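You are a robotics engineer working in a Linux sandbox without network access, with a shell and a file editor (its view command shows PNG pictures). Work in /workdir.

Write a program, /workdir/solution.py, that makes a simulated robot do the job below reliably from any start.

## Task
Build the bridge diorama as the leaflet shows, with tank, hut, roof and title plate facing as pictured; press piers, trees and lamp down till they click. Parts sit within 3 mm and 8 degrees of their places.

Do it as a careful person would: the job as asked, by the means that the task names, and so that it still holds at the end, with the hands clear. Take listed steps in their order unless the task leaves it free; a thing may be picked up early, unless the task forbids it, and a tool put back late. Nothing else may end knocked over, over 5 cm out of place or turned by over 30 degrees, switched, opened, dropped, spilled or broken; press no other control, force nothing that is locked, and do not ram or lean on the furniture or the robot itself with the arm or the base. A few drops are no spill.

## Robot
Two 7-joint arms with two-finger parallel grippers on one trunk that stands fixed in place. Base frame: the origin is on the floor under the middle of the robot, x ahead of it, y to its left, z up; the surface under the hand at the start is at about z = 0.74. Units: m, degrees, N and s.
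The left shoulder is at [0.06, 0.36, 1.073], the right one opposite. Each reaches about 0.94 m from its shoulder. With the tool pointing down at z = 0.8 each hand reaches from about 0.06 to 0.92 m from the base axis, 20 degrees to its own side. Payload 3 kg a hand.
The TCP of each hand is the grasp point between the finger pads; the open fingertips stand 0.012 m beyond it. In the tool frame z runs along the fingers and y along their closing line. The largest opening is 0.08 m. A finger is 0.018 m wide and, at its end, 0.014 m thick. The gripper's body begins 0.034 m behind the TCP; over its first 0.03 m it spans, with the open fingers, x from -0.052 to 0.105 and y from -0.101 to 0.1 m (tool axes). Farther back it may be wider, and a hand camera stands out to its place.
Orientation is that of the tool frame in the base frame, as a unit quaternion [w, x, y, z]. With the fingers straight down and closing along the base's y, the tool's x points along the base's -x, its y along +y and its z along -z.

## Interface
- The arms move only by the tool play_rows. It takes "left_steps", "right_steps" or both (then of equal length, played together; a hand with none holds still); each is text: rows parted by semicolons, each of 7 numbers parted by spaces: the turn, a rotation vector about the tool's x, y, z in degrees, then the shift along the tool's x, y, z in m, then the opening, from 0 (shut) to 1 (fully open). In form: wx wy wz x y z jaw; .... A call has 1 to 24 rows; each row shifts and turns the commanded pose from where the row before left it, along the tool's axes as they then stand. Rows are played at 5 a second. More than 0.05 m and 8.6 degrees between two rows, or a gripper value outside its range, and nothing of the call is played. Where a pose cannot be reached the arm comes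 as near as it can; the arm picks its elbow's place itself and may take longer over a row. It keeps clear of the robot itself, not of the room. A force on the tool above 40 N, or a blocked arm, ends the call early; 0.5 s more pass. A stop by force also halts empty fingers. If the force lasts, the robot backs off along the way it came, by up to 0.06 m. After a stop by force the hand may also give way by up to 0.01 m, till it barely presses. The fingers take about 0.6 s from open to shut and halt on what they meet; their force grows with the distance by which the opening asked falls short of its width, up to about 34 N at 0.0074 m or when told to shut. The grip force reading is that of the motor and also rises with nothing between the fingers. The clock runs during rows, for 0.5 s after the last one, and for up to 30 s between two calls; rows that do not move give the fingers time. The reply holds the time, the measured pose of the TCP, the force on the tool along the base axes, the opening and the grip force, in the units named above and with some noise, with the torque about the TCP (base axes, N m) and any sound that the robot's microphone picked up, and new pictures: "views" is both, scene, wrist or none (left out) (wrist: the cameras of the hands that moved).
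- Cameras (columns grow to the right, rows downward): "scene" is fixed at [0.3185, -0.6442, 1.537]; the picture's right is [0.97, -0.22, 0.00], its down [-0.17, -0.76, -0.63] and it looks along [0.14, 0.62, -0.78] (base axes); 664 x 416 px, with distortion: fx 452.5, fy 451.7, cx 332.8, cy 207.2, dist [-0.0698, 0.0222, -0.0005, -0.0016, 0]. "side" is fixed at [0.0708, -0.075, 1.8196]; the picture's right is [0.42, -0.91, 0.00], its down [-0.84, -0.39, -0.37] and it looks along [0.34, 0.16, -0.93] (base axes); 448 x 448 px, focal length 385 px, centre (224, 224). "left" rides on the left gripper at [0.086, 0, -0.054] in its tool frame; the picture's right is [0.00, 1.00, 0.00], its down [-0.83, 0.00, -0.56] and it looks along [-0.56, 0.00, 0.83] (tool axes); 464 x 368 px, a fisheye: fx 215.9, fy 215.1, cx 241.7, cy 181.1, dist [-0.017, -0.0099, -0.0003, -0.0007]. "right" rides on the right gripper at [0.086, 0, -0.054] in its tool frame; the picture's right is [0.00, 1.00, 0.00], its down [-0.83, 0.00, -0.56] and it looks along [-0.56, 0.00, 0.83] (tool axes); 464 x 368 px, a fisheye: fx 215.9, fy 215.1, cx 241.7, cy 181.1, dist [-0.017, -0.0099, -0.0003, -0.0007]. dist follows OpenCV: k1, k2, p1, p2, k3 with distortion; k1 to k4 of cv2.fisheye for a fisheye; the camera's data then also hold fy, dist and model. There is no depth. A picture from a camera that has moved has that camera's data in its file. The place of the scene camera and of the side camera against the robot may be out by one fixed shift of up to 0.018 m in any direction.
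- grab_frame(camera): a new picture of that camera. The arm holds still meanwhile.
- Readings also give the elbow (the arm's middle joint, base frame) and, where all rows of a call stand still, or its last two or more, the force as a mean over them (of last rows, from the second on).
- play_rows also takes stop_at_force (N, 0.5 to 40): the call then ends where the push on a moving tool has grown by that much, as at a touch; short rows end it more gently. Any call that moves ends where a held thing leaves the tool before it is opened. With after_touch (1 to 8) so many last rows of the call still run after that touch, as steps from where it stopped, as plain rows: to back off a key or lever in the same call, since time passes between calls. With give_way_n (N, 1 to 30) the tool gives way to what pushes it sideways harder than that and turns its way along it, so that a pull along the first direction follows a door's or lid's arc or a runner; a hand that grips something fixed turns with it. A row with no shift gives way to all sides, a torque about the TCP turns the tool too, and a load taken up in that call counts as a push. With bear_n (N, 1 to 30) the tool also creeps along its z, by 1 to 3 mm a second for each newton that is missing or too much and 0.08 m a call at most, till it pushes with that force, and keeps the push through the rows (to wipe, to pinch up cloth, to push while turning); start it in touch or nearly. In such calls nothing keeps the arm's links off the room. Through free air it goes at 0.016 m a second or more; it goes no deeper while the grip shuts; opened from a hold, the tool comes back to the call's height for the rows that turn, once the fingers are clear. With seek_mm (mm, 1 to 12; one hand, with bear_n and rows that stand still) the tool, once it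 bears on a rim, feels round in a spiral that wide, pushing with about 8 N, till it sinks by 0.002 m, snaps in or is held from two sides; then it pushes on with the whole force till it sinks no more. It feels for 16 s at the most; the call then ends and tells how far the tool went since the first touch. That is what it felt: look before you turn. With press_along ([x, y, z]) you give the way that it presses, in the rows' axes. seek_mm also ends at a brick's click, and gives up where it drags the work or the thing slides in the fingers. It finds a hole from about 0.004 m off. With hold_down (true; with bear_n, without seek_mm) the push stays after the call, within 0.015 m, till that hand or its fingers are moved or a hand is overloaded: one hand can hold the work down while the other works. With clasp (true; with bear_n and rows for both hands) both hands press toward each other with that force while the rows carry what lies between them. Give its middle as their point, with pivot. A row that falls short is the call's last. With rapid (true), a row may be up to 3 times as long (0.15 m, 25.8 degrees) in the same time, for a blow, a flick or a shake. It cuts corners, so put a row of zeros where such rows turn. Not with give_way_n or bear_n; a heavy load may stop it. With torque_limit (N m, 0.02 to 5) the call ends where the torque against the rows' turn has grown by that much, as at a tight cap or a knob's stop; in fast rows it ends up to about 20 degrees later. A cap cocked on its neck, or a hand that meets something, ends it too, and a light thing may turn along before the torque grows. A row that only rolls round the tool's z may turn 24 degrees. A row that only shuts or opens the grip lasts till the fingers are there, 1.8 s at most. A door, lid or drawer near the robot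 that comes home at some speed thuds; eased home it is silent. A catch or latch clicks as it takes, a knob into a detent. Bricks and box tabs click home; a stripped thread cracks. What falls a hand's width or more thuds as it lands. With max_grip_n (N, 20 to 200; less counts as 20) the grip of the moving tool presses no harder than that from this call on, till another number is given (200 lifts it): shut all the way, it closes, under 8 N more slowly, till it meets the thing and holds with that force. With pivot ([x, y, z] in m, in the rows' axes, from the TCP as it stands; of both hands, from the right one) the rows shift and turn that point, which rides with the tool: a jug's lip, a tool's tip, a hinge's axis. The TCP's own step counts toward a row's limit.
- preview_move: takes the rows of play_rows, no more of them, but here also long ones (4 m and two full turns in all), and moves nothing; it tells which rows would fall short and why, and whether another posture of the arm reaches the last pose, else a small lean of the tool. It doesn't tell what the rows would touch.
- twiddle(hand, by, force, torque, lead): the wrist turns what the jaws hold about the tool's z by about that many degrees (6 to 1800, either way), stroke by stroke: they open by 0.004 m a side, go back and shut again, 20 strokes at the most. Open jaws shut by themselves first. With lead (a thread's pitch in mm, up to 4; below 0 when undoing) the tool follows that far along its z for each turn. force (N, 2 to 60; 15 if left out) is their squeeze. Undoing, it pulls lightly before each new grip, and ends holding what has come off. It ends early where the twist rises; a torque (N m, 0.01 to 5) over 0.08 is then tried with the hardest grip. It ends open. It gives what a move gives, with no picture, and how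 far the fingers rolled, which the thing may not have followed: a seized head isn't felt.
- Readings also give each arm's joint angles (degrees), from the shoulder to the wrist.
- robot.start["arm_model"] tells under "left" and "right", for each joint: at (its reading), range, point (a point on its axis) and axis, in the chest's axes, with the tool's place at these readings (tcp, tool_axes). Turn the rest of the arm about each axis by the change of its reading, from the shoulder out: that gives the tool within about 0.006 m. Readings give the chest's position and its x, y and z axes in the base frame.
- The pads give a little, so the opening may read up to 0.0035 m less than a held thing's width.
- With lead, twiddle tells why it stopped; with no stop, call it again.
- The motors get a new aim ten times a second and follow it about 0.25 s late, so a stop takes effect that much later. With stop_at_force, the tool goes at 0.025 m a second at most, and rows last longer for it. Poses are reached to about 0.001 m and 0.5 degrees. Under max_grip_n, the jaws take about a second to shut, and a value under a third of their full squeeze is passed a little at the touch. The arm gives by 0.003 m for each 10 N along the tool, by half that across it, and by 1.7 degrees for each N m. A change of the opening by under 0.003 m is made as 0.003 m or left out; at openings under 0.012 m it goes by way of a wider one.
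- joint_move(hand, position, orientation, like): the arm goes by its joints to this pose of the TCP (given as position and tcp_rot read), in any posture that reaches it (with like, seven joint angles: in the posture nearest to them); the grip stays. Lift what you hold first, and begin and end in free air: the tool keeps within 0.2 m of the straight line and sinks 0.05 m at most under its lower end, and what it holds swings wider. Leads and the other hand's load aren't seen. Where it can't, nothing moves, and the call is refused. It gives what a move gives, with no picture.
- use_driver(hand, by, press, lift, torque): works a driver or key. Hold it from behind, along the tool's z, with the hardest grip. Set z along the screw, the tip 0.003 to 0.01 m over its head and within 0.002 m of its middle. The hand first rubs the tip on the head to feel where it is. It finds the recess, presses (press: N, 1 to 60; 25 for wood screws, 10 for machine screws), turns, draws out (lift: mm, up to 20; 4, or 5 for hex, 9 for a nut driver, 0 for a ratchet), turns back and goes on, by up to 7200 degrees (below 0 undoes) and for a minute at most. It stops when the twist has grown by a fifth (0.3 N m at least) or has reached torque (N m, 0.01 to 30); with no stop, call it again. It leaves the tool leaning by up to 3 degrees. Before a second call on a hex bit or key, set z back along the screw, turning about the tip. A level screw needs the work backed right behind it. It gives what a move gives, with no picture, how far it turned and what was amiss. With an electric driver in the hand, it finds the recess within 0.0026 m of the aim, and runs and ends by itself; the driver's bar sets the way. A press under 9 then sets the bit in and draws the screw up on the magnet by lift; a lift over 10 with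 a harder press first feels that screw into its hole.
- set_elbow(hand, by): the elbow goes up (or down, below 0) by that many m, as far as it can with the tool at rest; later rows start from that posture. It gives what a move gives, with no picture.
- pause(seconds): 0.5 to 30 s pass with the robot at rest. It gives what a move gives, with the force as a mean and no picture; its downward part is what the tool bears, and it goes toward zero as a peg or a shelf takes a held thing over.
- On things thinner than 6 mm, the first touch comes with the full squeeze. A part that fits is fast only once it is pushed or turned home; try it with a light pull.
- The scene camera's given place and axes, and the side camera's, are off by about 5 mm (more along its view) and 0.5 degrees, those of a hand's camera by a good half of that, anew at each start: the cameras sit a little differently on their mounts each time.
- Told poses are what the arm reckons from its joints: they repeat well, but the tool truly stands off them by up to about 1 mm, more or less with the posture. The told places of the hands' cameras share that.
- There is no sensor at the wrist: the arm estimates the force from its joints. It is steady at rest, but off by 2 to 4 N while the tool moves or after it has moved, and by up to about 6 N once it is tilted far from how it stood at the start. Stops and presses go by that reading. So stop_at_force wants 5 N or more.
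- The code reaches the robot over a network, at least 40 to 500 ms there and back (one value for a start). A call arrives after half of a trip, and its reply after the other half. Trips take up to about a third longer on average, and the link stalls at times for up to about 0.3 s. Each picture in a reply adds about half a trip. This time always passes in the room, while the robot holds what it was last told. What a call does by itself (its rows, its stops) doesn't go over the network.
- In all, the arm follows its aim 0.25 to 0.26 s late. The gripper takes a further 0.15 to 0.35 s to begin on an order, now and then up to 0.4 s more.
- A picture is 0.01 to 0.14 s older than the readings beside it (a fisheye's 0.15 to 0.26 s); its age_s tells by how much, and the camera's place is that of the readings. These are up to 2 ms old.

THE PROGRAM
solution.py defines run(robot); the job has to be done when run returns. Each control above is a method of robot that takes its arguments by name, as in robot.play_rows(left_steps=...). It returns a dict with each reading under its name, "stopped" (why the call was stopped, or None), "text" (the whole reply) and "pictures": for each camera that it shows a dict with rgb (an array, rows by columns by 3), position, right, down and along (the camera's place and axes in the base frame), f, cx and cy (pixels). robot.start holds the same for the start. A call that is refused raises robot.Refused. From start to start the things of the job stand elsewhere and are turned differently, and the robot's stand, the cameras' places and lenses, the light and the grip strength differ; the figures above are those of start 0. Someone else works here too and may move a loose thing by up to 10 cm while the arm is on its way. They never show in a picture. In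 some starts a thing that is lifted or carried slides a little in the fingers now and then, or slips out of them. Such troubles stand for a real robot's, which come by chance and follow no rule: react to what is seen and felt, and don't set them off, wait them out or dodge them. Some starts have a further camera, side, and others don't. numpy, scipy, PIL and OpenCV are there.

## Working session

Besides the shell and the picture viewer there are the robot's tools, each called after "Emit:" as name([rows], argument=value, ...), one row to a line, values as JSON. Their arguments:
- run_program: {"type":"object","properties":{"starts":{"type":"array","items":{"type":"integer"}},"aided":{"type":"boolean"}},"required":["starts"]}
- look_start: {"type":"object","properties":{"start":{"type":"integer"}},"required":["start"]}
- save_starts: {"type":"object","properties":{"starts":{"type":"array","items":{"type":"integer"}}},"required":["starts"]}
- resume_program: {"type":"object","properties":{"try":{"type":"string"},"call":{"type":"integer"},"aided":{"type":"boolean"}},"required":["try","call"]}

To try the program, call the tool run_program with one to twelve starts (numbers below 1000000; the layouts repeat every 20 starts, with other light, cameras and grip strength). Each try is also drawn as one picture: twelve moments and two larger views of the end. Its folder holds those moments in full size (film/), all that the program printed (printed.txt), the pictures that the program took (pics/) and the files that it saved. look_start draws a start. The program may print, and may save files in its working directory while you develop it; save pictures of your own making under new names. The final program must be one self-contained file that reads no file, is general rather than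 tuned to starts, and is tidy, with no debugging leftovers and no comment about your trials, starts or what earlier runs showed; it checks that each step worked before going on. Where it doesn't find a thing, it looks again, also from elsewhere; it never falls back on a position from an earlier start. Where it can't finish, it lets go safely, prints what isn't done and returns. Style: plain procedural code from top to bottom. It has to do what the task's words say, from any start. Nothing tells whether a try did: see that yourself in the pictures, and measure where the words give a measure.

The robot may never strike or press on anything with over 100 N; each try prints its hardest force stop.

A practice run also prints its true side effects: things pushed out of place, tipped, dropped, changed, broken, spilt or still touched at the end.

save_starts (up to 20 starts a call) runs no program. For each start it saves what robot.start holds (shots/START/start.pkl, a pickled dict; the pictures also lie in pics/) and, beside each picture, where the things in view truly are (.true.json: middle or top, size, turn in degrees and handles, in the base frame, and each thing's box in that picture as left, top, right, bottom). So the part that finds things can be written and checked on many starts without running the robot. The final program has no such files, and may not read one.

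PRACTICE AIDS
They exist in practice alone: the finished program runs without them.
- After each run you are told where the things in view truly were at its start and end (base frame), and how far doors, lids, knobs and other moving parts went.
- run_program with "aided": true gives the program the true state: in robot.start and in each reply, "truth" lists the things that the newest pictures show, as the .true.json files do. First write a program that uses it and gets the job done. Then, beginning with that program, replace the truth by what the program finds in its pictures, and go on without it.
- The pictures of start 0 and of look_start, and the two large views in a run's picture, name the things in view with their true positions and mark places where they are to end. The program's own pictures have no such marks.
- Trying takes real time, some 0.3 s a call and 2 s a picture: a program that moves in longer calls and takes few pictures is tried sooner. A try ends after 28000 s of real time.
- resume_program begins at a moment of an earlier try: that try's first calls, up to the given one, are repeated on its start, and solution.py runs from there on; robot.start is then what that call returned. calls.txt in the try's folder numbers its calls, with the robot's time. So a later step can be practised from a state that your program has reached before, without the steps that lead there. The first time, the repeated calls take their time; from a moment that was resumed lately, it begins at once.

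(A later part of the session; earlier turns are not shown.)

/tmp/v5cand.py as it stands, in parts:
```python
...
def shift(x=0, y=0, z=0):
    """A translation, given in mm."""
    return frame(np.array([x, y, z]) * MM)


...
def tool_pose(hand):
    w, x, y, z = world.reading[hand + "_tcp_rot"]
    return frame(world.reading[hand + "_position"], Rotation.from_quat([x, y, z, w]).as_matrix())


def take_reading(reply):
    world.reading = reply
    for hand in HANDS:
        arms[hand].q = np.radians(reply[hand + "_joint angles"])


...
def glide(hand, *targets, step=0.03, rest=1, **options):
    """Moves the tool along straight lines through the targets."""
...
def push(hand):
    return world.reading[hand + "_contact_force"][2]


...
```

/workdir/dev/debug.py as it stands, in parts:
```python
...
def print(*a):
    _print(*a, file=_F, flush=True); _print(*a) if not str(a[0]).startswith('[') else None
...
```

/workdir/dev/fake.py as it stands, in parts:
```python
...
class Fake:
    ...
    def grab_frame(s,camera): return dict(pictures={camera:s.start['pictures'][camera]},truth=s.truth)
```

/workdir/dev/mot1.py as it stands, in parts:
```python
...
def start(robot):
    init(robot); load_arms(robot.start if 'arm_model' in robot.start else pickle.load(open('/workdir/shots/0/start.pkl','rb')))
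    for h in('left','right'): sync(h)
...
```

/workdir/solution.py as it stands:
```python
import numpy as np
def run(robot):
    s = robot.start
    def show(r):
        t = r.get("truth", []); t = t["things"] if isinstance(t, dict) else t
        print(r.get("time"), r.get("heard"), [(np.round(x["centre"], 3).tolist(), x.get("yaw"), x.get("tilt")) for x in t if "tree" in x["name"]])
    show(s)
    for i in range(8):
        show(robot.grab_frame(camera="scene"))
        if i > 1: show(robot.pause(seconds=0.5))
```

```bash
cd /workdir && cat src/50_plan.py
```

```text
# ---------------------------------------------------------------- planning

HOVER, STRAIGHT, PARTED, DRAG_STAGE = 70, 30, 130, 40
LEAST_ROOM = 0.8 * MM
WAY = np.array([0, 8, 18, STRAIGHT, 40, 55, HOVER])
HAND = make_shape([("robot", corners) for corners in (
    prism("y", -102, 102, [(x * s, z) for s in BOTH for x, z in ((20, -34), (32, -50), (32, -105))]),
    box(-54, 0, -20, 20, -90, -42),
    prism("y", -14, 14, [(75, -60), (93, -47), (111, -73), (94, -85)]),
    prism("y", -14, 14, [(25, -85), (80, -66), (94, -85), (25, -105)]))], 8)
FINGER = make_shape([("robot", prism("x", -9, 9, [(0, 12), (14, 12), (16, -6), (0, -6)])),
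                     ("robot", prism("x", -11, 11, [(5, -6), (16, -6), (25, -22), (25, -36), (5, -36)]))], 5)
ACROSS = turn("z", 90)


def grips(tips, width, opening, way=UPRIGHT, leans=(0, -15, 15, -30, 30), final=True):
    """Grasps that reach down to the points (mm) with the fingertips, leaning about the closing line."""
    found = []
    for tip, lean, flip in product(tips, leans, (0, 180)):
        height = 12 * math.cos(math.radians(lean)) + 9 * abs(math.sin(math.radians(lean)))
        found.append(Record(pose=shift(*tip) @ way @ shift(z=height) @ turn("y", lean) @ turn("z", flip) @ DOWN,
                            width=width, opening=opening, final=final, sag=0, cost=final * (lean / 27) ** 2))
    return found


def tilted_grips(tips, width, opening, leans):
    """Grasps in which a lying part can be stood up."""
    return grips(tips, width, opening, leans=[-lean for lean in leans], final=False)


GRASPS = {
    "pier": grips([(0, 0, 9)], 20, 32, ACROSS) + tilted_grips([(-6.9, -36.3, 19.3), (-6.9, 36.3, 19.3)], 15, 30, [60]),
    "deck": grips([(0, 0, 2)], 56, 68),
    "tank": grips([(-15, 0, 6)], 50, 62),
    "truss": grips([(-38, 0, 28.2), (38, 0, 28.2)], 5, 16),
    "plate": grips([(0, 0, 6)], 76, 80, ACROSS),
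    "hut": grips([(0, 0, 14)], 36, 48) + grips([(0, 0, 14)], 36, 48, ACROSS),
    "roof": grips([(0, 0, 4)], 42, 54, ACROSS),
    "tree": grips([(0, 0, 42)], 26, 44) + tilted_grips([(-4, 0, 36.4)], 26, 44, [50, 60]),
    "lamp": grips([(0, 0, 32)], 4, 32) + tilted_grips([(-9, 0, 29.2)], 4, 32, [47])
    + tilted_grips([(-9, 0, 27)], 4, 32, [60]),
}
# Points (mm) round which a part can be pinched to get it out of an awkward place or attitude.
PINCHES = {
    "pier": [(0, y, 10) for y in (-36, -15, 15, 36)], "deck": [(x, 0, 5) for x in (-55, 0, 55)],
    "tank": [(-45, 0, 12), (-18, 0, 14), (12, 0, 12)], "plate": [(x, 0, 5) for x in (-26, 0, 26)],
    "truss": [(x, 0, z) for x in (-42, 0, 42) for z in (4, 30)], "hut": [(0, 0, 9), (0, 0, 25)],
    "roof": [(0, 0, 9)], "tree": [(0, 0, 44)], "lamp": [(0, 0, 10), (0, 0, 36)],
}
# How crooked (degrees) a pinch may be; a square part that is taken by two corners may shoot out of the fingers.
MOST_SKEW = 40
SAFE_SKEW = {**dict.fromkeys(PINCHES, MOST_SKEW), "hut": 20, "roof": 20}


def table_room(tool, grasp):
    tips = np.array(box(-9, 9, -grasp.opening / 2 - 14, grasp.opening / 2 + 14, 0, 12)) * MM
    return min(apply(tool, tips)[:, 2].min() + 3 * MM, apply(tool, HAND.vertices)[:, 2].min()) - TABLE


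def hand_room(tool, grasp, points, offsets):
    """Room round the hand at a grasp, shifted by each of the offsets; the fingers need less than the body."""
    local = apply(inv(tool), points[np.linalg.norm(points - apply(tool, (0.02, 0, -0.05)), axis=1) < 0.2])
    local = (local - (offsets @ tool[:3, :3])[:, None]).reshape(-1, 3)
    body = outside(HAND, local[local[:, 2] < -0.02]).min(initial=0.02)
    local = local[(local[:, 2] < 0.03) & (np.abs(local[:, 0]) < 0.03)]
    local[:, 1] = np.abs(local[:, 1])
    local[:, 1] -= np.clip(local[:, 1] - 0.007, grasp.width * MM / 2, grasp.opening * MM / 2)
    return min(body - 1.5 * MM, outside(FINGER, local).min(initial=0.02))


def pinch(kind, pose, tool, back):
    """The grasp of a part between fingers that stand at least so far (mm) back from a tool pose, or None.

    A part that is held off its middle may swing down in the fingers; the grasp's sag (mm) allows for that."""
    skin = SHAPES[kind].skin
    local = apply(inv(tool) @ pose, skin) / MM
    between = local[(np.abs(local[:, 0]) < 11) & (local[:, 2] < 13), 1]
    grasp = Record(width=np.ptp(between), opening=min(80, np.ptp(between) + 12), final=False)
    tool = tool @ shift(y=(between.min() + between.max()) / 2)
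    back = max(back, (4.2 - table_room(tool, grasp) / MM) / -tool[2, 2])
    grasp.sag = 2.5 * max(0, abs(local[:, 0].mean()) - 10)
    grasp.pose, grasp.cost = inv(pose) @ tool @ shift(z=-back), back / 10 + grasp.sag / 40
    on_pads = local[(np.abs(local[:, 0]) < 9) & (local[:, 2] + back < 9), 1]
    if (back < 13 and len(on_pads) and grasp.width < min(77, np.ptp(on_pads) + 4)
            and outside(HAND, apply(inv(grasp.pose), skin)).min() > 2 * MM):
        return grasp
    return None


def pinches(kind, pose, most_skew=0):
    """Grasps from many sides on a part in any pose; with a skew they also meet its faces at an angle."""
    closings = [unit(line * (1, 1, abs(line[2]) > 0.12)) for line in pose[:3, :3].T if abs(line[2]) < 0.7]
    if SYMMETRY.get(kind, 1) > 2:
        closings = [unit(np.cross(pose[:3, 2], (1e-6, 0, 1)))]
    skews, rolls = sorted(range(-most_skew, most_skew + 1, 20), key=abs), (0, -14, 14) if most_skew else [0]
    found = []
    for point, closing in product(np.array(PINCHES[kind]) * MM, closings):
        level = unit(np.cross(closing, (0, 0, 1)))
        centre = frame(apply(pose, point), np.array([level, closing, np.cross(level, closing)]).T)
        for skew, roll, lean, flip, back in product(skews, rolls, (0, -22, 22, -42, 42), (0, 180), (0, 8)):
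            tool = centre @ turn("z", skew) @ turn("x", roll) @ turn("y", lean) @ turn("z", flip) @ DOWN
            grasp = pinch(kind, pose, tool, back)
            if grasp and not (found and np.allclose(grasp.pose, found[-1].pose)):
                grasp.cost += (skew / 25) ** 2 + (roll / 12) ** 2
                found.append(grasp)
    return found


def visits(part, poses, holds, swerve=0):
    """The ways to bring a hand with a grasp to a part in one of these poses, best first.

    The empty hand comes and goes along its fingers, the laden hand upright. With a swerve (mm) the outer
    part of both ways bends away from the shoulder."""
    points = obstacles(part)
    tree, found = cKDTree(points), []
    for hand in HANDS:
        tries = [(pose, grasp) for holder, grasp in holds if holder == hand for pose in poses
                 if table_room(pose @ grasp.pose, grasp) > 4 * MM]
        if not tries:
            continue
        tools = np.array([pose @ grasp.pose for pose, grasp in tries])
        outward = unit((tools[:, :3, 3] - arms[hand].points[0]) * (1, 1, 0))
        bend = outward[:, None] * (np.maximum(0, WAY - STRAIGHT) * swerve / (HOVER - STRAIGHT))[:, None]
        behind, above = (bend - tools[:, None, :3, 2] * WAY[:, None]) * MM, (bend + np.outer(WAY, (0, 0, 1))) * MM
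        above[:, -1, 2] += [grasp.sag * MM for _, grasp in tries]
        q, cost = postures(hand, tools)
        arm_room, hovers = arm_clearance(hand, q, tree), []
        for offsets in (behind, above):
            hover = tools.copy()
            hover[:, :3, 3] += offsets[:, -1]
            q_hover, cost_hover = inverse(hand, hover, q, 14, 0.03)
            cost, arm_room = np.maximum(cost, cost_hover), np.minimum(arm_room, arm_clearance(hand, q_hover, tree))
            hovers.append(list(zip(q_hover, hover)))
        for i in np.flatnonzero(np.isfinite(cost) & (arm_room > 0.01)):
            pose, grasp = tries[i]
            offsets = np.r_[behind[i], above[i]]
            farthest = (apply(tools[i], HAND.vertices).max(0) + offsets.max(0))[:2]
            room = min(hand_room(tools[i], grasp, points, offsets), *((world.back, world.left) - farthest))
            if swerve:
                carried = apply(pose, SHAPES[part.kind].skin[::3]) + above[i, WAY > STRAIGHT, None]
                room = min(room, tree.query(carried, distance_upper_bound=0.02)[0].min() - 3 * MM)
            if room > LEAST_ROOM:
                eye = (tools[i] @ arms[hand].mount)[:3, 3]
                line_of_sight = np.linspace(eye, apply(pose, SHAPES[part.kind].middle), 20)
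                hidden = tree.query(line_of_sight[:15])[0].min() < 4 * MM
                crowding = 3 * math.exp(-room / 0.0025) + 2 * max(0, 1 - arm_room[i] / 0.05)
                variety = world.doubt * world.dice.random()
                found.append(Record(hand=hand, grasp=grasp, pose=pose, behind=hovers[0][i], above=hovers[1][i],
                                    cost=cost[i] + crowding + 5 * hidden + swerve / 50 + variety))
    return sorted(found, key=lambda visit: visit.cost + visit.grasp.cost)


def ways_to_pick(part, poses, grasps):
    """The visits that take up a part with one of these grasps; for a held part, the hold that it is in."""
    if part.hand:
        return [Record(hand=part.hand, grasp=part.grasp, cost=0)]
    holds = list(product(HANDS, grasps))
    return visits(part, poses, holds) or visits(part, poses, holds, swerve=60)


def cheapest(moves):
    """The best of some moves, each being its cost, its first visit and its second."""
    return min(moves, key=lambda move: move[0], default=(np.inf, None, None))


def pairs(firsts, seconds):
    """The moves that begin with one of the first visits and end with one of the second."""
    return [(first.cost + second.cost + first.grasp.cost, first, second) for first in firsts for second in seconds
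            if first.hand == second.hand and first.grasp is second.grasp]


def best_holds(found, count=4):
    """Hands and grasps of each hand's best visits."""
    return [(hand, grasp) for hand in HANDS for grasp in
            list({id(visit.grasp): visit.grasp for visit in found if visit.hand == hand}.values())[:count]]


def free_spots(part, hands):
    """Free places on the table to put a part down, those first that suit these hands and are not by the edge."""
    radius = SHAPES[part.kind].radius
    spots = np.vstack(level_grid(world.front + radius + 0.025, world.back - 0.2, WORK_RIGHT, world.left - 0.15, 0.015))
    room = cKDTree(obstacles(part)[:, :2]).query(spots[:, :2])[0] - radius
    cost = 0.3 * np.linalg.norm(spots - middle_of(part), axis=1) - 3 * np.minimum(room, 0.08)
    cost += 1.5 * np.maximum(0, world.front + 0.17 - spots[:, 0])
    for hand in hands:
        cost += 6 * (np.linalg.norm((spots - arms[hand].points[0])[:, :2], axis=1) - 0.5) ** 2
    cost[room < 0.015] = np.inf
    while np.isfinite(cost.min()):
        spot = spots[cost.argmin()]
        cost[np.linalg.norm(spots - spot, axis=1) < 0.06] = np.inf
        yield spot


def room_round(part, pose):
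    """How far a part in this pose would be from all else on the table."""
    return cKDTree(obstacles(part)).query(apply(pose, SHAPES[part.kind].skin))[0].min()


def can_rest(kind, attitude, grasp):
    """Whether a part can be put on the table in this attitude and grasp."""
    return table_room(resting(kind, attitude, 0, 0) @ grasp.pose, grasp) > 4 * MM


def all_yaws(part, attitude, spot):
    return [resting(part.kind, turn("z", yaw) @ attitude, *spot[:2]) for yaw in range(0, 360, 30)]


def relay(part, attitude, picks, next_holds, further_cost=lambda visit: 0):
    """The best move to a free place, in this attitude, from which one of the next holds can be taken."""
    picks, moves = [visit for visit in picks if can_rest(part.kind, attitude, visit.grasp)], []
    spots = free_spots(part, [picks[0].hand, next_holds[0][0]]) if picks and next_holds else []
    for tried, spot in enumerate(spots):
        if tried >= (3 if cheapest(moves)[0] < np.inf else 25):
            break
        lays = all_yaws(part, attitude, spot)
        alike = [variants(part.kind, lay)[:1 if attitude is UPRIGHT else None] for lay in lays]
        onward = visits(part, sum(alike, []), next_holds)
        for cost, pick_up, put in pairs(picks, visits(part, lays, best_holds(picks))):
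            same = variants(part.kind, put.pose)
            cost += min([visit.cost + further_cost(visit) for visit in onward
                         if np.abs(same - visit.pose).max((1, 2)).min() < 1e-4], default=np.inf)
            moves.append((cost, pick_up, put))
    return cheapest(moves)


def set_aside(part, picks):
    """The best move to a free place, in whatever attitude suits the grasp."""
    moves, attitudes = [], stable_attitudes(SHAPES[part.kind])
    if SYMMETRY.get(part.kind, 1) > 2 and abs(part.pose[2, 2]) < 0.1:
        attitudes.append(frame(axes=part.pose[:3, :3]))
    for pick_up, spot in product(picks[:30], list(free_spots(part, HANDS))[:6]):
        attitude = min(attitudes, key=lambda rest: (rest @ pick_up.grasp.pose)[2, 2]
                       - can_rest(part.kind, rest, pick_up.grasp) - 0.5 * (rest[2, 2] > 0.99))
        moves += pairs([pick_up], visits(part, all_yaws(part, attitude, spot), [(pick_up.hand, pick_up.grasp)]))[:1]
        if len(moves) == 4:
            break
    return cheapest(moves)


def touch_points(part):
    """Where fingertips can bear on a part: its top near the middle or, if it is hollow there, its rim all round."""
    skin = apply(part.pose, SHAPES[part.kind].skin)
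    spread = (skin - middle_of(part))[:, :2]
    merit = skin[:, 2] - 0.5 * np.linalg.norm(spread, axis=1)
    rim = skin[(merit[:, None] + 0.1 * np.c_[spread, -spread]).argmax(0)]
    return rim if np.ptp(rim, axis=0)[:2].min() > 20 * MM else skin[[merit.argmax()]]


def drag_out(part, stages):
    """The best move that draws a part away from its neighbours or the end of reach, the shut fingertips on its top."""
    skin, points = apply(part.pose, SHAPES[part.kind].skin), obstacles(part)
    tree, gains = cKDTree(points[points[:, 2] > skin[:, 2].min() + 4 * MM]), []
    for bearing in range(0, 360, 20):
        way = turn("z", bearing)[:3, 0] * DRAG_STAGE * MM
        trail = skin + np.outer(np.arange(3 * stages + 1) / 3, way)[:, None]
        rooms = tree.query(trail)[0].min(1)
        passable = rooms[1:].min() > (5 * MM if stages > 1 else rooms[0] / 2 - MM)
        rooms = np.minimum(rooms, WORK_REACH - np.linalg.norm(trail.mean(1)[:, :2], axis=1) - 0.06)
        if passable and rooms[0] < 0.1 and (skin + (stages + 1) * way)[:, 0].min() > world.front:
            gains.append((np.mean(rooms[-3:]) - rooms[0], bearing, way))
    moves = []
    for gain, bearing, way in sorted(gains, reverse=True)[:3]:
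        drawn = [frame(stage * way) @ part.pose for stage in range(1, stages + 1)]
        if gain < 4 * MM and not ways_to_pick(part, drawn[-1:], pinches(part.kind, drawn[-1])):
            continue
        touches = []
        for top, behind, yaw in product(touch_points(part), (0, 6), range(0, 180, 30)):
            lead = (top - middle_of(part)) @ unit(way) / MM - behind
            for touch in grips([(-behind, 0, 0)], 0, 0, turn("z", yaw), (0, -15, 15, -42, 42)):
                touch.pose = inv(part.pose) @ frame(top) @ turn("z", bearing) @ touch.pose
                touch.final, touch.cost = False, 3 * touch.cost + lead / 6 - 200 * gain + 6
                touches.append(touch)
        starts = ends = visits(part, [part.pose], list(product(HANDS, touches)))
        for pose in drawn:
            ends = visits(part, [pose], best_holds(ends, 4 * stages))
        moves += pairs(starts, ends)
    return cheapest(moves)


def hand_points(grasp):
    """Points on the hand and its fingers in a grasp, in the part's axes."""
    finger = np.concatenate([FINGER.skin + (0, span * MM / 2, 0) for span in (grasp.width, grasp.opening)])
    return apply(grasp.pose, np.r_[HAND.skin, finger, finger * (1, -1, 1)])


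def meeting(part, picks):
    """The best move that passes a part to the other hand in mid-air, into a grasp in which it can be stood up."""
    takes = pinches(part.kind, on_table(0, 0))
    tree, moves = cKDTree(obstacles(part)), []
    spots = list(free_spots(part, HANDS))[:3]
    for pick_up in picks if spots else []:
        giver, given, taker = pick_up.hand, pick_up.grasp, other(pick_up.hand)
        points, apart_enough = hand_points(given), []
        for take in takes:
            parting = np.r_[np.outer(WAY, -take.pose[:3, 2]), np.outer(WAY, given.pose[:3, 2])] * MM
            room = hand_room(take.pose, take, points, parting)
            apart_enough += [(take.cost - 100 * room, take)] * int(room > 5 * MM)
        for cost, take in sorted(apart_enough, key=lambda entry: entry[0])[:2]:
            poses = [shift(z=240) @ frame(spot) @ turn("z", yaw * SIDE[taker]) @ turn("y", -pitch)
                     @ turn("z", roll) @ DOWN @ inv(given.pose)
                     for spot, yaw, pitch, roll in product(spots, (50, 90), (20, 50, 80), range(0, 360, 30))]
            q, giving = postures(giver, poses @ given.pose)
            q_take, taking = postures(taker, poses @ take.pose)
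            waits = poses @ take.pose @ shift(z=-PARTED)
            q_wait, waiting = inverse(taker, waits, q_take, 14, 0.03)
            q_left, leaving = inverse(giver, poses @ given.pose @ shift(z=-PARTED), q, 14, 0.03)
            room = np.minimum(arm_clearance(taker, q_wait, tree, True, q),
                              arm_clearance(giver, q_left, tree, True, q_take))
            crowding = np.where(room > 0.01, 0.03 / room, np.inf)
            costs = np.maximum(giving, leaving) + np.maximum(taking, waiting) + crowding
            i = costs.argmin()
            moves.append((costs[i] + cost + pick_up.cost + given.cost, pick_up,
                          Record(hand=giver, above=(q[i], poses[i] @ given.pose), pose=poses[i],
                                 taker=Record(hand=taker, grasp=take, behind=(q_wait[i], waits[i])))))
        if sum(move[0] < np.inf for move in moves) > 4:
            break
    return cheapest(moves)


def aside_options(part):
    """The best moves to a free place: with a square pinch or a crooked one, by a drag, at last by two corners."""
    def pinched(most_skew):
        return set_aside(part, ways_to_pick(part, [part.pose], pinches(part.kind, part.pose, most_skew)))

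    yield "aside", 16, pinched(0)
    yield "aside", 20, pinched(SAFE_SKEW[part.kind])
    if part.examined:
        yield "drag", 30, drag_out(part, 1)
        yield "drag", 45, drag_out(part, 3)
    if part.examined and SAFE_SKEW[part.kind] < MOST_SKEW:
        yield "aside", 60, pinched(MOST_SKEW)


def move_options(part, goal):
    """The best move of each sort toward a goal, the simplest sort first: its ending, a surcharge and the move."""
    kind, grasps = part.kind, GRASPS[part.kind]
    finals = visits(part, variants(kind, goal), [hold for hold in product(HANDS, grasps) if hold[1].final])
    if not finals:
        return
    least = finals[0].cost + finals[0].grasp.cost

    def stand(picks):
        return relay(part, UPRIGHT, picks, best_holds(finals),
                     lambda visit: cheapest(pairs([visit], finals))[0] - visit.cost - least)

    picks = ways_to_pick(part, variants(kind, part.pose), grasps)
    cost, pick_up, put = cheapest(pairs(picks, finals))
    yield "insert", 0, (cost - least, pick_up, put)
    yield "lay", 2, stand(picks)
    picks = ways_to_pick(part, [part.pose], pinches(kind, part.pose))
    yield "lay", 3, stand(picks)
    for rest in USUAL_RESTS.get(kind, [])[1:] if picks else []:
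        lying = min(variants(kind, rest), key=lambda attitude: (attitude @ picks[0].grasp.pose)[2, 2])
        standing_holds = [hold for hold in product(HANDS, grasps) if can_rest(kind, UPRIGHT, hold[1])]
        yield "lay", 4, relay(part, lying, picks, standing_holds)
    if not part.hand:
        yield "pass", 7, meeting(part, picks)
    yield from aside_options(part)


def plan_move(part, goal):
    """What a part's next move is to end with, and its two visits; without a goal it is only moved aside."""
    least, plan = np.inf, (None, None, None)
    for ending, surcharge, (cost, pick_up, put) in aside_options(part) if goal is None else move_options(part, goal):
        if cost + surcharge < least:
            least, plan = cost + surcharge, (ending, pick_up, put)
        if least < surcharge + 4:
            break
    return plan


def pick_cost(part):
    """The cost of the easiest way to pinch a part where it lies."""
    for most_skew in (0, SAFE_SKEW[part.kind]):
        picks = ways_to_pick(part, [part.pose], pinches(part.kind, part.pose, most_skew))
        if picks:
            return picks[0].cost + picks[0].grasp.cost
    return np.inf


def gets_boxed_in(part):
    """Whether a part will be hard to take up once the steps before its own are done."""
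    last = max(number for number, (kind, *_) in enumerate(STEPS) if kind == part.kind)
    built = np.concatenate([apply(world.base.pose @ shift(*place), SHAPES[kind].skin) for kind, *place in STEPS[:last]])
    if cKDTree(built).query(middle_of(part))[0] > 0.15:
        return False
    clutter, cost_now = world.clutter, pick_cost(part)
    world.clutter = np.r_[clutter, built]
    cost_then = pick_cost(part)
    world.clutter = clutter
    return cost_then > cost_now + 2 or cost_then == np.inf
```

```bash
cd /workdir && cat > dev/press159.py <<'EOF'
def run(robot):
    world.robot, world.heard = robot, ""
    for h in HANDS: arms[h] = Record(load=None, jaw=0)
    take_reading(robot.start); hand = min(HANDS, key=lambda h: tool_pose(h)[2, 3]); arms[hand].aim = tool_pose(hand); unloaded = -1
    def show(tag):
        r = world.reading; t = robot.grab_frame(camera=hand).get("truth", []); t = t["things"] if isinstance(t, dict) else t
        print(tag, r[hand + '_position'], round(arms[hand].aim[2, 3], 4), r[hand + '_contact_force'], r[hand + '_moment'], r[hand + '_finger_gap'], r.get('heard'),
              [(x["centre"], x["yaw"], x["tilt"], x["foot_top_z"][0]) for x in t if ("pier" in x["name"] and x["centre"][2] > 0.76) or "base" in x["name"]])
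    print(robot.start[hand + "_tcp_rot"]); show("start")
    for i in range(9):
        d = min(2.5, (MOST_PUSH - push(hand) + unloaded) / 2.6)
        s = glide(hand, shift(z=-d) @ arms[hand].aim, rest=2); show((i, round(d, 1), s))
        if "snap" in world.heard: break
EOF
cat src/*.py dev/press159.py > solution.py
```

```text
(no output)
```

Emit:
resume_program(try="055_start159", call=114, aided=true)

```text
start 159: the program ran to its end; ended at 195 s after 19 calls; force stops 0; side effects: dio pier1 is still touched; dio pier1 does not stay where it was left; picture: runs/058_start159/film.png
truly, at the start (base frame, m): diorama base middle [0.645, 0.088, 0.765], turned -91.0 degrees; bridge truss middle [0.69, 0.395, 0.757], turned -94.0 degrees; bridge truss middle [0.743, 0.412, 0.757], turned -100.0 degrees; bridge deck middle [0.556, 0.341, 0.745], turned 165.0 degrees; guard hut middle [0.505, 0.048, 0.757], turned 22.0 degrees; hut roof middle [0.863, -0.35, 0.751], turned 178.0 degrees; title plate middle [0.447, 0.129, 0.749], turned 53.0 degrees; forest green model middle [0.507, -0.368, 0.757], turned -146.0 degrees; bridge pier middle [0.553, 0.511, 0.75], turned -145.0 degrees; model tree middle [0.447, -0.086, 0.753], turned -116.0 degrees; bridge pier middle [0.462, 0.224, 0.75], turned -136.0 degrees; model tree middle [0.683, -0.151, 0.753], turned -132.0 degrees; model street lamp middle [0.649, -0.393, 0.748], turned 29.0 degrees; diorama leaflet middle [0.89, 0.051, 0.873], turned -98.0 degrees; blue retail carton middle [1.006, -0.303, 0.815], turned -92.0 degrees; blue retail carton middle [1.006, -0.3, 0.765], turned -88.0 degrees
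truly, at the end (base frame, m): diorama base middle [0.645, 0.087, 0.765], turned -91.0 degrees; bridge truss middle [0.69, 0.395, 0.757], turned -94.0 degrees; bridge truss middle [0.743, 0.412, 0.757], turned -100.0 degrees; bridge deck middle [0.556, 0.341, 0.745], turned 165.0 degrees; guard hut middle [0.505, 0.048, 0.757], turned 22.0 degrees; hut roof middle [0.863, -0.35, 0.751], turned 178.0 degrees; title plate middle [0.447, 0.129, 0.749], turned 53.0 degrees; forest green model middle [0.507, -0.368, 0.757], turned -146.0 degrees; bridge pier middle [0.553, 0.511, 0.75], turned -145.0 degrees; model tree middle [0.447, -0.086, 0.753], turned -116.0 degrees; bridge pier middle [0.643, 0.127, 0.77], turned 90.0 degrees; model tree middle [0.683, -0.151, 0.753], turned -132.0 degrees; model street lamp middle [0.649, -0.393, 0.748], turned 29.0 degrees; diorama leaflet middle [0.89, 0.051, 0.873], turned -98.0 degrees; yellow flock jar middle [0.986, 0.42, 0.776], turned -74.0 degrees
truly, parts that move: green gift box lid flap turns from 90 (shut) to 0 (open) degrees: 0 at the start, 0 to 0 on the way, 0 at the end
[0.0, 0.004, 1.0, 0.001]
start [0.6435, 0.1255, 0.7799] 0.7799 [-1.1, -1.1, 1.4] [0.18, 0.01, -0.01] 0.0193 None [([0.645, 0.088, 0.765], -91.0, 0, 0.74), ([0.642, 0.126, 0.772], 90.0, 0, 0.758)]
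(0, 2.5, None) [0.6436, 0.1254, 0.7797] 0.7774 [-1.6, -0.5, 4.9] [0.19, 0.19, -0.05] 0.0193 None [([0.645, 0.088, 0.765], -91.0, 0, 0.74), ([0.642, 0.126, 0.772], 90.0, 1, 0.758)]
(1, 2.5, None) [0.644, 0.1255, 0.7793] 0.7749 [-2.8, 1.3, 9.4] [0.13, 0.43, -0.15] 0.0193 None [([0.645, 0.088, 0.765], -91.0, 0, 0.74), ([0.642, 0.127, 0.771], 90.0, 1, 0.757)]
(2, 2.5, None) [0.6448, 0.1264, 0.7773] 0.7724 [0.3, 1.4, 10.1] [0.17, 0.43, -0.03] 0.0193 None [([0.645, 0.088, 0.765], -91.0, 0, 0.74), ([0.643, 0.127, 0.77], 90.0, 3, 0.754)]
(3, 2.5, None) [0.6448, 0.1264, 0.7772] 0.7699 [-3.2, 2.5, 15.8] [0.09, 0.36, -0.05] 0.0193 None [([0.645, 0.088, 0.765], -91.0, 0, 0.74), ([0.643, 0.127, 0.77], 90.0, 3, 0.754)]
(4, 2.5, None) [0.6448, 0.1264, 0.7772] 0.7674 [-6.9, 4.1, 22.5] [0.02, 0.37, 0.04] 0.0193 None [([0.645, 0.087, 0.765], -91.0, 0, 0.74), ([0.643, 0.127, 0.77], 90.0, 3, 0.754)]
(5, 2.5, None) [0.6448, 0.1264, 0.7772] 0.7649 [-8.8, 4.6, 26.1] [0.16, 0.13, 0.08] 0.0193 None [([0.645, 0.087, 0.765], -91.0, 0, 0.74), ([0.643, 0.127, 0.77], 90.0, 3, 0.754)]
(6, 2.5, None) [0.6449, 0.1264, 0.7772] 0.7624 [-10.8, 5.4, 30.5] [0.13, 0.26, 0.0] 0.0193 None [([0.645, 0.087, 0.765], -91.0, 0, 0.74), ([0.643, 0.127, 0.77], 90.0, 3, 0.754)]
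(7, 1.3, None) [0.6449, 0.1264, 0.7772] 0.7611 [-12.4, 6.1, 34.4] [0.18, 0.27, 0.0] 0.0193 None [([0.645, 0.087, 0.765], -91.0, 0, 0.74), ([0.643, 0.127, 0.77], 90.0, 3, 0.754)]
(8, -0.2, None) [0.645, 0.1264, 0.7771] 0.7612 [-12.3, 6.0, 34.4] [0.23, 0.26, 0.04] 0.0193 None [([0.645, 0.087, 0.765], -91.0, 0, 0.74), ([0.643, 0.127, 0.77], 90.0, 3, 0.754)]
```

```bash
cd /workdir && cp tmp/final_v4.py solution.py; grep -l "click of" runs/*/printed.txt; echo; grep -H "does not sit right\|does not go" runs/*/printed.txt | cut -c1-100; echo; grep -h "press False" runs/*/log.txt | wc -l; grep -h "press True" runs/*/log.txt | wc -l; cat src/45_look.py
```

```text
runs/055_start159/printed.txt

runs/015_start3/printed.txt:Trying again: the plate does not go into its place.
runs/015_start5/printed.txt:Trying again: the pier does not sit right.
runs/015_start5/printed.txt:Trying again: the pier does not sit right.
runs/015_start5/printed.txt:Trying again: the pier does not sit right.
runs/015_start6/printed.txt:Trying again: the pier does not sit right.
runs/015_start6/printed.txt:Trying again: the pier does not sit right.
runs/015_start7/printed.txt:Trying again: the plate does not go into its place.
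runs/015_start7/printed.txt:Trying again: the plate does not go into its place.
runs/015_start7/printed.txt:Trying again: the plate does not go into its place.
runs/015_start7/printed.txt:Trying again: the plate does not go into its place.
runs/015_start8/printed.txt:Trying again: the pier does not sit right.
runs/015_start8/printed.txt:Trying again: the pier does not sit right.
runs/015_start8/printed.txt:Trying again: the pier does not sit right.
runs/015_start8/printed.txt:Trying again: the pier does not sit right.
runs/015_start8/printed.txt:Trying again: the pier does not sit right.
runs/015_start8/printed.txt:Trying again: the pier does not sit right.
runs/015_start8/printed.txt:Trying again: the pier does not sit right.
runs/015_start8/printed.txt:Trying again: the pier does not sit right.
runs/015_start8/printed.txt:Trying again: the pier does not sit right.
runs/015_start8/printed.txt:Trying again: the pier does not sit right.
runs/015_start8/printed.txt:Trying again: the pier does not sit right.
runs/015_start8/printed.txt:Trying again: the pier does not sit right.
runs/015_start8/printed.txt:Trying again: the pier does not sit right.
runs/015_start9/printed.txt:Trying again: the truss does not sit right.
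runs/015_start9/printed.txt:Trying again: the truss does not sit right.
runs/015_start9/printed.txt:Trying again: the truss does not sit right.
runs/015_start9/printed.txt:Trying again: the truss does not sit right.
runs/016_start14/printed.txt:Trying again: the plate does not go into its place.
runs/016_start14/printed.txt:Trying again: the plate does not go into its place.
runs/016_start15/printed.txt:Trying again: the plate does not go into its place.
runs/016_start15/printed.txt:Trying again: the plate does not go into its place.
runs/016_start15/printed.txt:Trying again: the plate does not go into its place.
runs/016_start15/printed.txt:Trying again: the plate does not go into its place.
runs/016_start15/printed.txt:Trying again: the plate does not go into its place.
runs/016_start15/printed.txt:Trying again: the plate does not go into its place.
runs/016_start15/printed.txt:Trying again: the plate does not go into its place.
runs/016_start15/printed.txt:Trying again: the plate does not go into its place.
runs/016_start17/printed.txt:Trying again: the plate does not go into its place.
runs/016_start17/printed.txt:Trying again: the plate does not go into its place.
runs/016_start17/printed.txt:Trying again: the plate does not go into its place.
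runs/016_start17/printed.txt:Trying again: the plate does not go into its place.
runs/016_start18/printed.txt:Trying again: the tank does not go into its place.
runs/016_start18/printed.txt:Trying again: the tank does not go into its place.
runs/016_start18/printed.txt:Trying again: the tank does not go into its place.
runs/016_start18/printed.txt:Trying again: the tank does not sit right.
runs/016_start18/printed.txt:Trying again: the plate does not go into its place.
runs/016_start18/printed.txt:Trying again: the plate does not go into its place.
runs/016_start18/printed.txt:Trying again: the plate does not go into its place.
runs/017_start31/printed.txt:Trying again: the plate does not go into its place.
runs/017_start31/printed.txt:Trying again: the plate does not go into its place.
runs/017_start31/printed.txt:Trying again: the plate does not go into its place.
runs/017_start31/printed.txt:Trying again: the plate does not go into its place.
runs/017_start31/printed.txt:Trying again: the plate does not go into its place.
runs/017_start31/printed.txt:Trying again: the plate does not go into its place.
runs/017_start31/printed.txt:Trying again: the plate does not go into its place.
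runs/017_start31/printed.txt:Trying again: the plate does not go into its place.
runs/017_start31/printed.txt:Trying again: the plate does not go into its place.
runs/017_start31/printed.txt:Trying again: the plate does not go into its place.
runs/018_start20/printed.txt:Setback: the tank does not go into its place.
runs/018_start20/printed.txt:Setback: the tank does not go into its place.
runs/018_start20/printed.txt:Setback: the tank does not go into its place.
runs/018_start20/printed.txt:Setback: the tank does not go into its place.
runs/018_start20/printed.txt:Setback: the tank does not go into its place.
runs/018_start20/printed.txt:Setback: the tank does not go into its place.
runs/018_start20/printed.txt:Setback: the tank does not go into its place.
runs/018_start20/printed.txt:Setback: the tank does not go into its place.
runs/018_start20/printed.txt:Setback: the tank does not go into its place.
runs/018_start30/printed.txt:Setback: the tank does not go into its place.
runs/018_start30/printed.txt:Setback: the tank does not go into its place.
runs/018_start30/printed.txt:Setback: the tank does not go into its place.
runs/018_start30/printed.txt:Setback: the tank does not go into its place.
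runs/018_start30/printed.txt:Setback: the tank does not go into its place.
runs/018_start30/printed.txt:Setback: the tank does not go into its place.
runs/018_start30/printed.txt:Setback: the tank does not go into its place.
runs/018_start30/printed.txt:Setback: the tank does not go into its place.
runs/018_start30/printed.txt:Setback: the tank does not go into its place.
runs/018_start30/printed.txt:Setback: the hut does not go into its place.
runs/018_start30/printed.txt:Setback: the tree does not go into its place.
runs/018_start30/printed.txt:Setback: the tree does not go into its place.
runs/018_start30/printed.txt:Setback: the tree does not go into its place.
runs/018_start30/printed.txt:Setback: the tree does not go into its place.
runs/018_start30/printed.txt:Setback: the tree does not go into its place.
runs/018_start30/printed.txt:Setback: the tree does not go into its place.
runs/018_start30/printed.txt:Setback: the tree does not go into its place.
runs/018_start30/printed.txt:Setback: the tree does not go into its place.
runs/018_start33/printed.txt:Setback: the plate does not go into its place.
runs/018_start33/printed.txt:Setback: the plate does not go into its place.
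runs/018_start33/printed.txt:Setback: the plate does not go into its place.
runs/018_start33/printed.txt:Setback: the plate does not go into its place.
runs/018_start33/printed.txt:Setback: the plate does not go into its place.
runs/018_start39/printed.txt:Setback: the tank does not go into its place.
runs/018_start39/printed.txt:Setback: the tank does not go into its place.
runs/018_start39/printed.txt:Setback: the tank does not go into its place.
runs/018_start39/printed.txt:Setback: the tank does not go into its place.
runs/018_start39/printed.txt:Setback: the tank does not go into its place.
runs/018_start39/printed.txt:Setback: the tank does not go into its place.
runs/018_start39/printed.txt:Setback: the tank does not go into its place.
runs/018_start39/printed.txt:Setback: the tank does not go into its place.
runs/018_start39/printed.txt:Setback: the tank does not go into its place.
runs/022_start47/printed.txt:Setback: the truss does not sit right.
runs/022_start48/printed.txt:Setback: the deck does not sit right.
runs/027_start53/printed.txt:Setback: the deck does not sit right.
runs/027_start56/printed.txt:Setback: the truss does not sit right.
runs/033_start95/printed.txt:Setback: the deck does not go into its place.
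runs/041_start14/printed.txt:Setback: the truss does not sit right.
runs/042_start127/printed.txt:Setback: the pier does not sit right.
runs/046_start145/printed.txt:Setback: the deck does not go into its place.
runs/050_start166/printed.txt:Setback: the pier does not sit right.
runs/055_start153/printed.txt:Setback: the deck does not sit right.

14
497

# ---------------------------------------------------------------- looking

SWEEP_HEIGHT = 1.06
SWEEP = [(0.42, 0.42, 30), (0.7, 0.42, 10), (0.7, 0.1, 10), (0.42, 0.1, 30)]
# Bearing, slants and distance of the views by which the cameras are calibrated.
BASE_VIEWS = [(60, (15, 26, 35), 0.25), (120, (35, 45), 0.17), (160, (15, 26, 35), 0.25),
              (200, (35, 45), 0.15), (240, (15, 26, 35), 0.25), (300, (26, 40), 0.2)]
# Qualities of a fit at which a thing counts as seen.
SEEN_FROM_AFAR, SEEN_FROM_NEAR, SEEN_WELL = 0.34, 0.38, 0.58


def snapshot(hand):
    play(hand, [np.zeros(6)])
    view = make_view(hand, world.robot.grab_frame(camera=hand)["pictures"][hand])
    load = arms[hand].load
    if load:
        load.pose = view.tool @ inv(load.held)
    return view


def look_from(hands, poses):
    """A picture from the easiest of these tool poses, or None if none can be reached."""
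    tree, choices = cKDTree(obstacles()), []
    for hand in hands if poses else []:
        q, cost = postures(hand, poses)
        cost = cost + 0.5 * np.abs(q - arms[hand].q).max(1) + 1.5 * arms[hand].parked
        free = np.isfinite(cost) & (arm_clearance(hand, q, tree, True) > 0.015)
        choices += [(cost[i], hand, q[i], poses[i]) for i in np.flatnonzero(free)]
    for _, hand, q, pose in sorted(choices, key=lambda choice: choice[0])[:4]:
        if route(hand, q):
            travel(hand, q, pose)
            return snapshot(hand)
    return None


def look_at(point, bearings, slants, distance, hands=HANDS):
    """A picture of a point from one of these bearings and slants, past the leaflet."""
    poses = []
    for bearing, slant, tilt in product(bearings, slants, (26, 40)):
        axes = turn("z", bearing + 180) @ turn("y", tilt - slant) @ DOWN
        toward_eye = apply(turn("z", bearing) @ turn("y", slant), (0, 0, 1))
        line = apply(inv(world.leaflet.pose), point + np.outer(np.linspace(0, distance, 12), toward_eye))
        if outside(SHAPES["leaflet"], line).min() > 0.01:
            poses.append(frame(point + distance * toward_eye - apply(axes, arms["left"].mount[:3, 3])) @ axes)
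    return look_from(hands, poses)


def sweep(offset=0):
    """Pictures of the whole table from above, by both hands."""
    views = [look_from([hand], [frame((x - offset, (y + offset) * SIDE[hand], SWEEP_HEIGHT + extra))
                                @ turn("y", pitch) @ DOWN for extra in (0, 0.05)])
             for hand in HANDS for x, y, pitch in SWEEP]
    return [view for view in views if view]


def find(kind, views, *where):
    """Adds a thing of this kind to the known ones if the views show one that is not known yet."""
    thing = Record(kind=kind, name=len(world.things), hand=None, seat=None, lost=False, examined=False,
                   misses=0, handled=False, clicked=False, tumbled=False, sure=False)
    ranked = search(thing, views, *where)
    if ranked and ranked[0][0] > SEEN_FROM_AFAR * (0.75 if kind == "truss" else 1):
        thing.pose = ranked[0][1]
        world.things.append(thing)
        return thing
    return None


def look_for(kind, views):
    """Finds one more part of a kind, if need be by closer pictures of its likeliest places."""
    part = find(kind, views)
    for place in [] if part else likely_places(Record(kind=kind, name=None), views)[:3]:
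        part = part or find(kind, all_round(place, [], 3, 0.24), place, 0.1)
    return part


def calibrate_on_base(views):
    """Adds near views of the base and calibrates the cameras on them; False if the base was moved meanwhile."""
    base = world.base
    near = [look_at(middle_of(base), (bearing - 20, bearing, bearing + 20), slants, distance, [hand])
            for hand, (bearing, slants, distance) in product(HANDS[::-1], BASE_VIEWS)]
    near = [view for view in near if view]
    views += near
    calibrate(base, views)
    base.pose = rank(base, both_ways(base.pose), near)[0][1]
    calibrate(base, views)
    fits = [rank(base, [base.pose], [view])[0] for view in near]
    return all(quality > SEEN_FROM_AFAR and apart(pose, base.pose)[0] < 4 for quality, pose in fits)


def survey():
    """Finds the table, the base, the leaflet and the parts, and calibrates the cameras on the base."""
    world.back, world.left, world.base, world.leaflet = 1.3, 0.64, None, None
    world.clutter = level_grid(0.55, 1.3, ARMS_RIGHT, 0.8, 0.02, SWEEP_HEIGHT - 0.055).reshape(-1, 3)
    for hand in HANDS:
        glide(hand, frame((0, 0, max(0, SWEEP_HEIGHT - arms[hand].aim[2, 3]))) @ arms[hand].aim)
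    views, offsets = [], [0, -0.1, 0.08]
    while offsets and not world.leaflet:
        views += sweep(offsets.pop(0))
        balance_white(views)
        measure_table(views)
        world.base = world.base or find("base", views)
        world.leaflet = world.base and find("leaflet", views, middle_of(world.base), 0.55)
    if not world.leaflet:
        raise Trouble("the base and its leaflet are not to be seen")
    map_clutter(views)
    for tries_left in (2, 1, 0):
        if calibrate_on_base(views) or not tries_left:
            break
        for arm in arms.values():
            arm.mount = arm.told_mount
        views = sweep()
        world.base.pose = next((pose for _, pose in search(world.base, views)), world.base.pose)
        map_clutter(views)
    missing = sorted((kind for kind, *_ in STEPS), key=list(LOOKS).index)
    while True:
        missing = [kind for kind in missing if not find(kind, views)]
        if not missing or not offsets:
            break
        views += sweep(offsets.pop(0))
    for kind in missing:
        look_for(kind, views)
    map_clutter(views)


def place_base(pose):
    """Gives the base a pose; what sits on it goes along."""
    world.base.pose = pose
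    for part in world.things:
        if part.seat is not None:
            part.pose = pose @ part.seat


def follow_base(views):
    """Fits the base afresh, as the arm sees it from here; if one view alone shows it moved, it counts as lost."""
    base, before = world.base, world.base.pose
    quality, pose = rank(base, [before], views)[0]
    if quality < SEEN_WELL:
        rivals = [found for _, found in search(base, views, middle_of(base))[:1]]
        rivals += [before @ shift(*axis * step) for axis in np.eye(2) for step in range(-42, 43, 12)]
        for rival in rivals:
            place_base(min(both_ways(rival), key=lambda way: apart(way, before)[1]))
            rival_quality, rival = rank(base, [base.pose], views)[0]
            if rival_quality > quality + 0.04:
                quality, pose = rival_quality, rival
    seen, moved = quality > SEEN_FROM_AFAR, max(apart(before, pose)) > 8
    base.lost = not seen or (moved and len(views) == 1)
    place_base(pose if seen else before)
    if moved or not seen:
        for part in loose_parts():
            part.lost = part.lost or (not part.hand and room_round(part, part.pose) < 5 * MM)
        raise Trouble("the base has been moved")


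def spot_again(part, views):
    """Finds a part at its last place or, unless that was examined, near by; tells whether the views show it."""
    def merit(fit):
        return fit[0] - 0.004 * min(10, mismatch(part.kind, fit[1], part.pose))

    quality, pose = max(rank(part, nudged(part.pose), views), key=merit)
    skin = SHAPES[part.kind].skin
    last_place = cKDTree(apply(pose, skin))
    for _, rival in [] if part.examined else search(part, views, middle_of(part), 0.16)[:3]:
        overlaps = last_place.query(apply(rival, skin))[0].min() < 3 * MM
        if mismatch(part.kind, rival, pose) > 5 and (overlaps or quality < SEEN_FROM_NEAR + 0.1):
            quality, pose = max([(quality, pose)] + rank(part, nudged(rival), views), key=merit)
    if quality > SEEN_FROM_NEAR:
        part.sure = part.sure and mismatch(part.kind, pose, part.pose) < 10
        part.pose = pose
    return quality > SEEN_FROM_NEAR


def check_neighbours(part, view):
    """Follows the base and the loose parts near by that are no longer where they were."""
    if in_sight(world.base, view) > 0.4 and agreement(world.base, [view]) < 0.5:
        follow_base([view])
    for thing in loose_parts():
        if (thing is not part and not thing.lost and np.linalg.norm(middle_of(thing) - view.tool[:3, 3]) < 0.22
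                and in_sight(thing, view) > 0.8 and agreement(thing, [view]) < 0.4):
            spot_again(thing, [view])


def look_round(point, views, slants, distance):
    """Adds a picture of a point from a side that the views have not had yet."""
    taken = [unit((camera(view)[:3, 3] - point)[:2]) for view in views]
    bearings = [bearing for bearing in range(0, 360, 20)
                if all(side @ turn("z", bearing)[:2, 0] < 0.5 for side in taken)]
    view = look_at(point, bearings, slants, distance)
    views += [view] if view else []
    return view


def all_round(point, views, count, distance):
    """The views, filled up to a number with pictures of a point from other sides."""
    while len(views) < count and look_round(point, views, (30, 42), distance):
        pass
    return views


def make_sure(part, views):
    """Adds views of a part from more sides until it is clear which way it faces."""
    near = views[:1]
    while not part.sure and not settle_facing(part, views) and len(near) < 4:
        if not look_round(middle_of(part), near, (50, 60), 0.16):
            break
        views.append(near[-1])
    part.sure = True


def examine(part, point):
    """Looks at a place from several sides; tells whether the part lies there, in whatever way."""
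    point = np.r_[point[:2], TABLE + 0.01]
    views = all_round(point, [], 4, 0.24)
    views += all_round(point, [], 3 - len(views), 0.33)
    if len(views) < 2:
        return False
    found = [(quality + FLAT_BONUS, pose) for quality, pose in search(part, views, point, 0.2)[:1]]
    found += search_fallen(part, views, point)
    found = [entry for entry in found if over_table(apply(entry[1], SHAPES[part.kind].middle))]
    quality, pose = max(found, key=lambda entry: entry[0], default=(0, None))
    if quality > SEEN_FROM_NEAR:
        part.pose, part.lost, part.examined = pose, False, True
        part.sure, part.tumbled = False, part.kind in TUMBLES
        make_sure(part, views)
    return quality > SEEN_FROM_NEAR


def hunt(part):
    """Looks for a part that is not where it was: there, on the base, then over the whole table."""
    if not (examine(part, middle_of(part)) or examine(part, middle_of(world.base))
            or any(examine(part, place) for place in likely_places(part, sweep())[:4])):
        raise Trouble(f"a {part.kind} is not to be seen")


def look_over():
    """Pictures of the diorama from all sides."""
    views = all_round(middle_of(world.base), [], 4, 0.24)
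    follow_base(views)
    return views


def clearly_turned(part, views):
    """Whether the views show a part clearly facing another way than it should."""
    guess = Record(**vars(part))
    return settle_facing(guess, views) and mismatch(part.kind, guess.pose, part.pose) > 45


def sits_right(part, views):
    """Measures whether a part is at its seat and faces as it should."""
    as_seated = rank(part, [part.pose], views, IN_SEAT)[0][0]
    quality, pose = rank(part, nudged(part.pose), views, ANY_WAY)[0]
    middle = frame(SHAPES[part.kind].middle)
    distance, angle = apart(part.pose @ middle, pose @ middle)
    elsewhere = quality > as_seated + 0.04 and (distance > 2.3 or angle > 6)
    return as_seated > 0.3 and not elsewhere and not clearly_turned(part, views)


def inspect(part, views):
    """Judges a fitted part by near pictures from several sides; one that does not sit right counts as lost."""
    follow_base(all_round(middle_of(part), views, 3, 0.18))
    if not sits_right(part, views):
        part.seat, part.lost = None, True
    return not part.lost


def is_seated(part, hand, doubtful):
    """Checks a part that a hand has just left: by one picture, and in doubt from more sides."""
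    views = [snapshot(hand)]
    follow_base(views)
    quality, pose = rank(part, nudged(part.pose), views)[0]
    if (not doubtful and quality > SEEN_FROM_NEAR and mismatch(part.kind, pose, part.pose) < 1.5
            and not clearly_turned(part, views)):
        return True
    return inspect(part, views)
```

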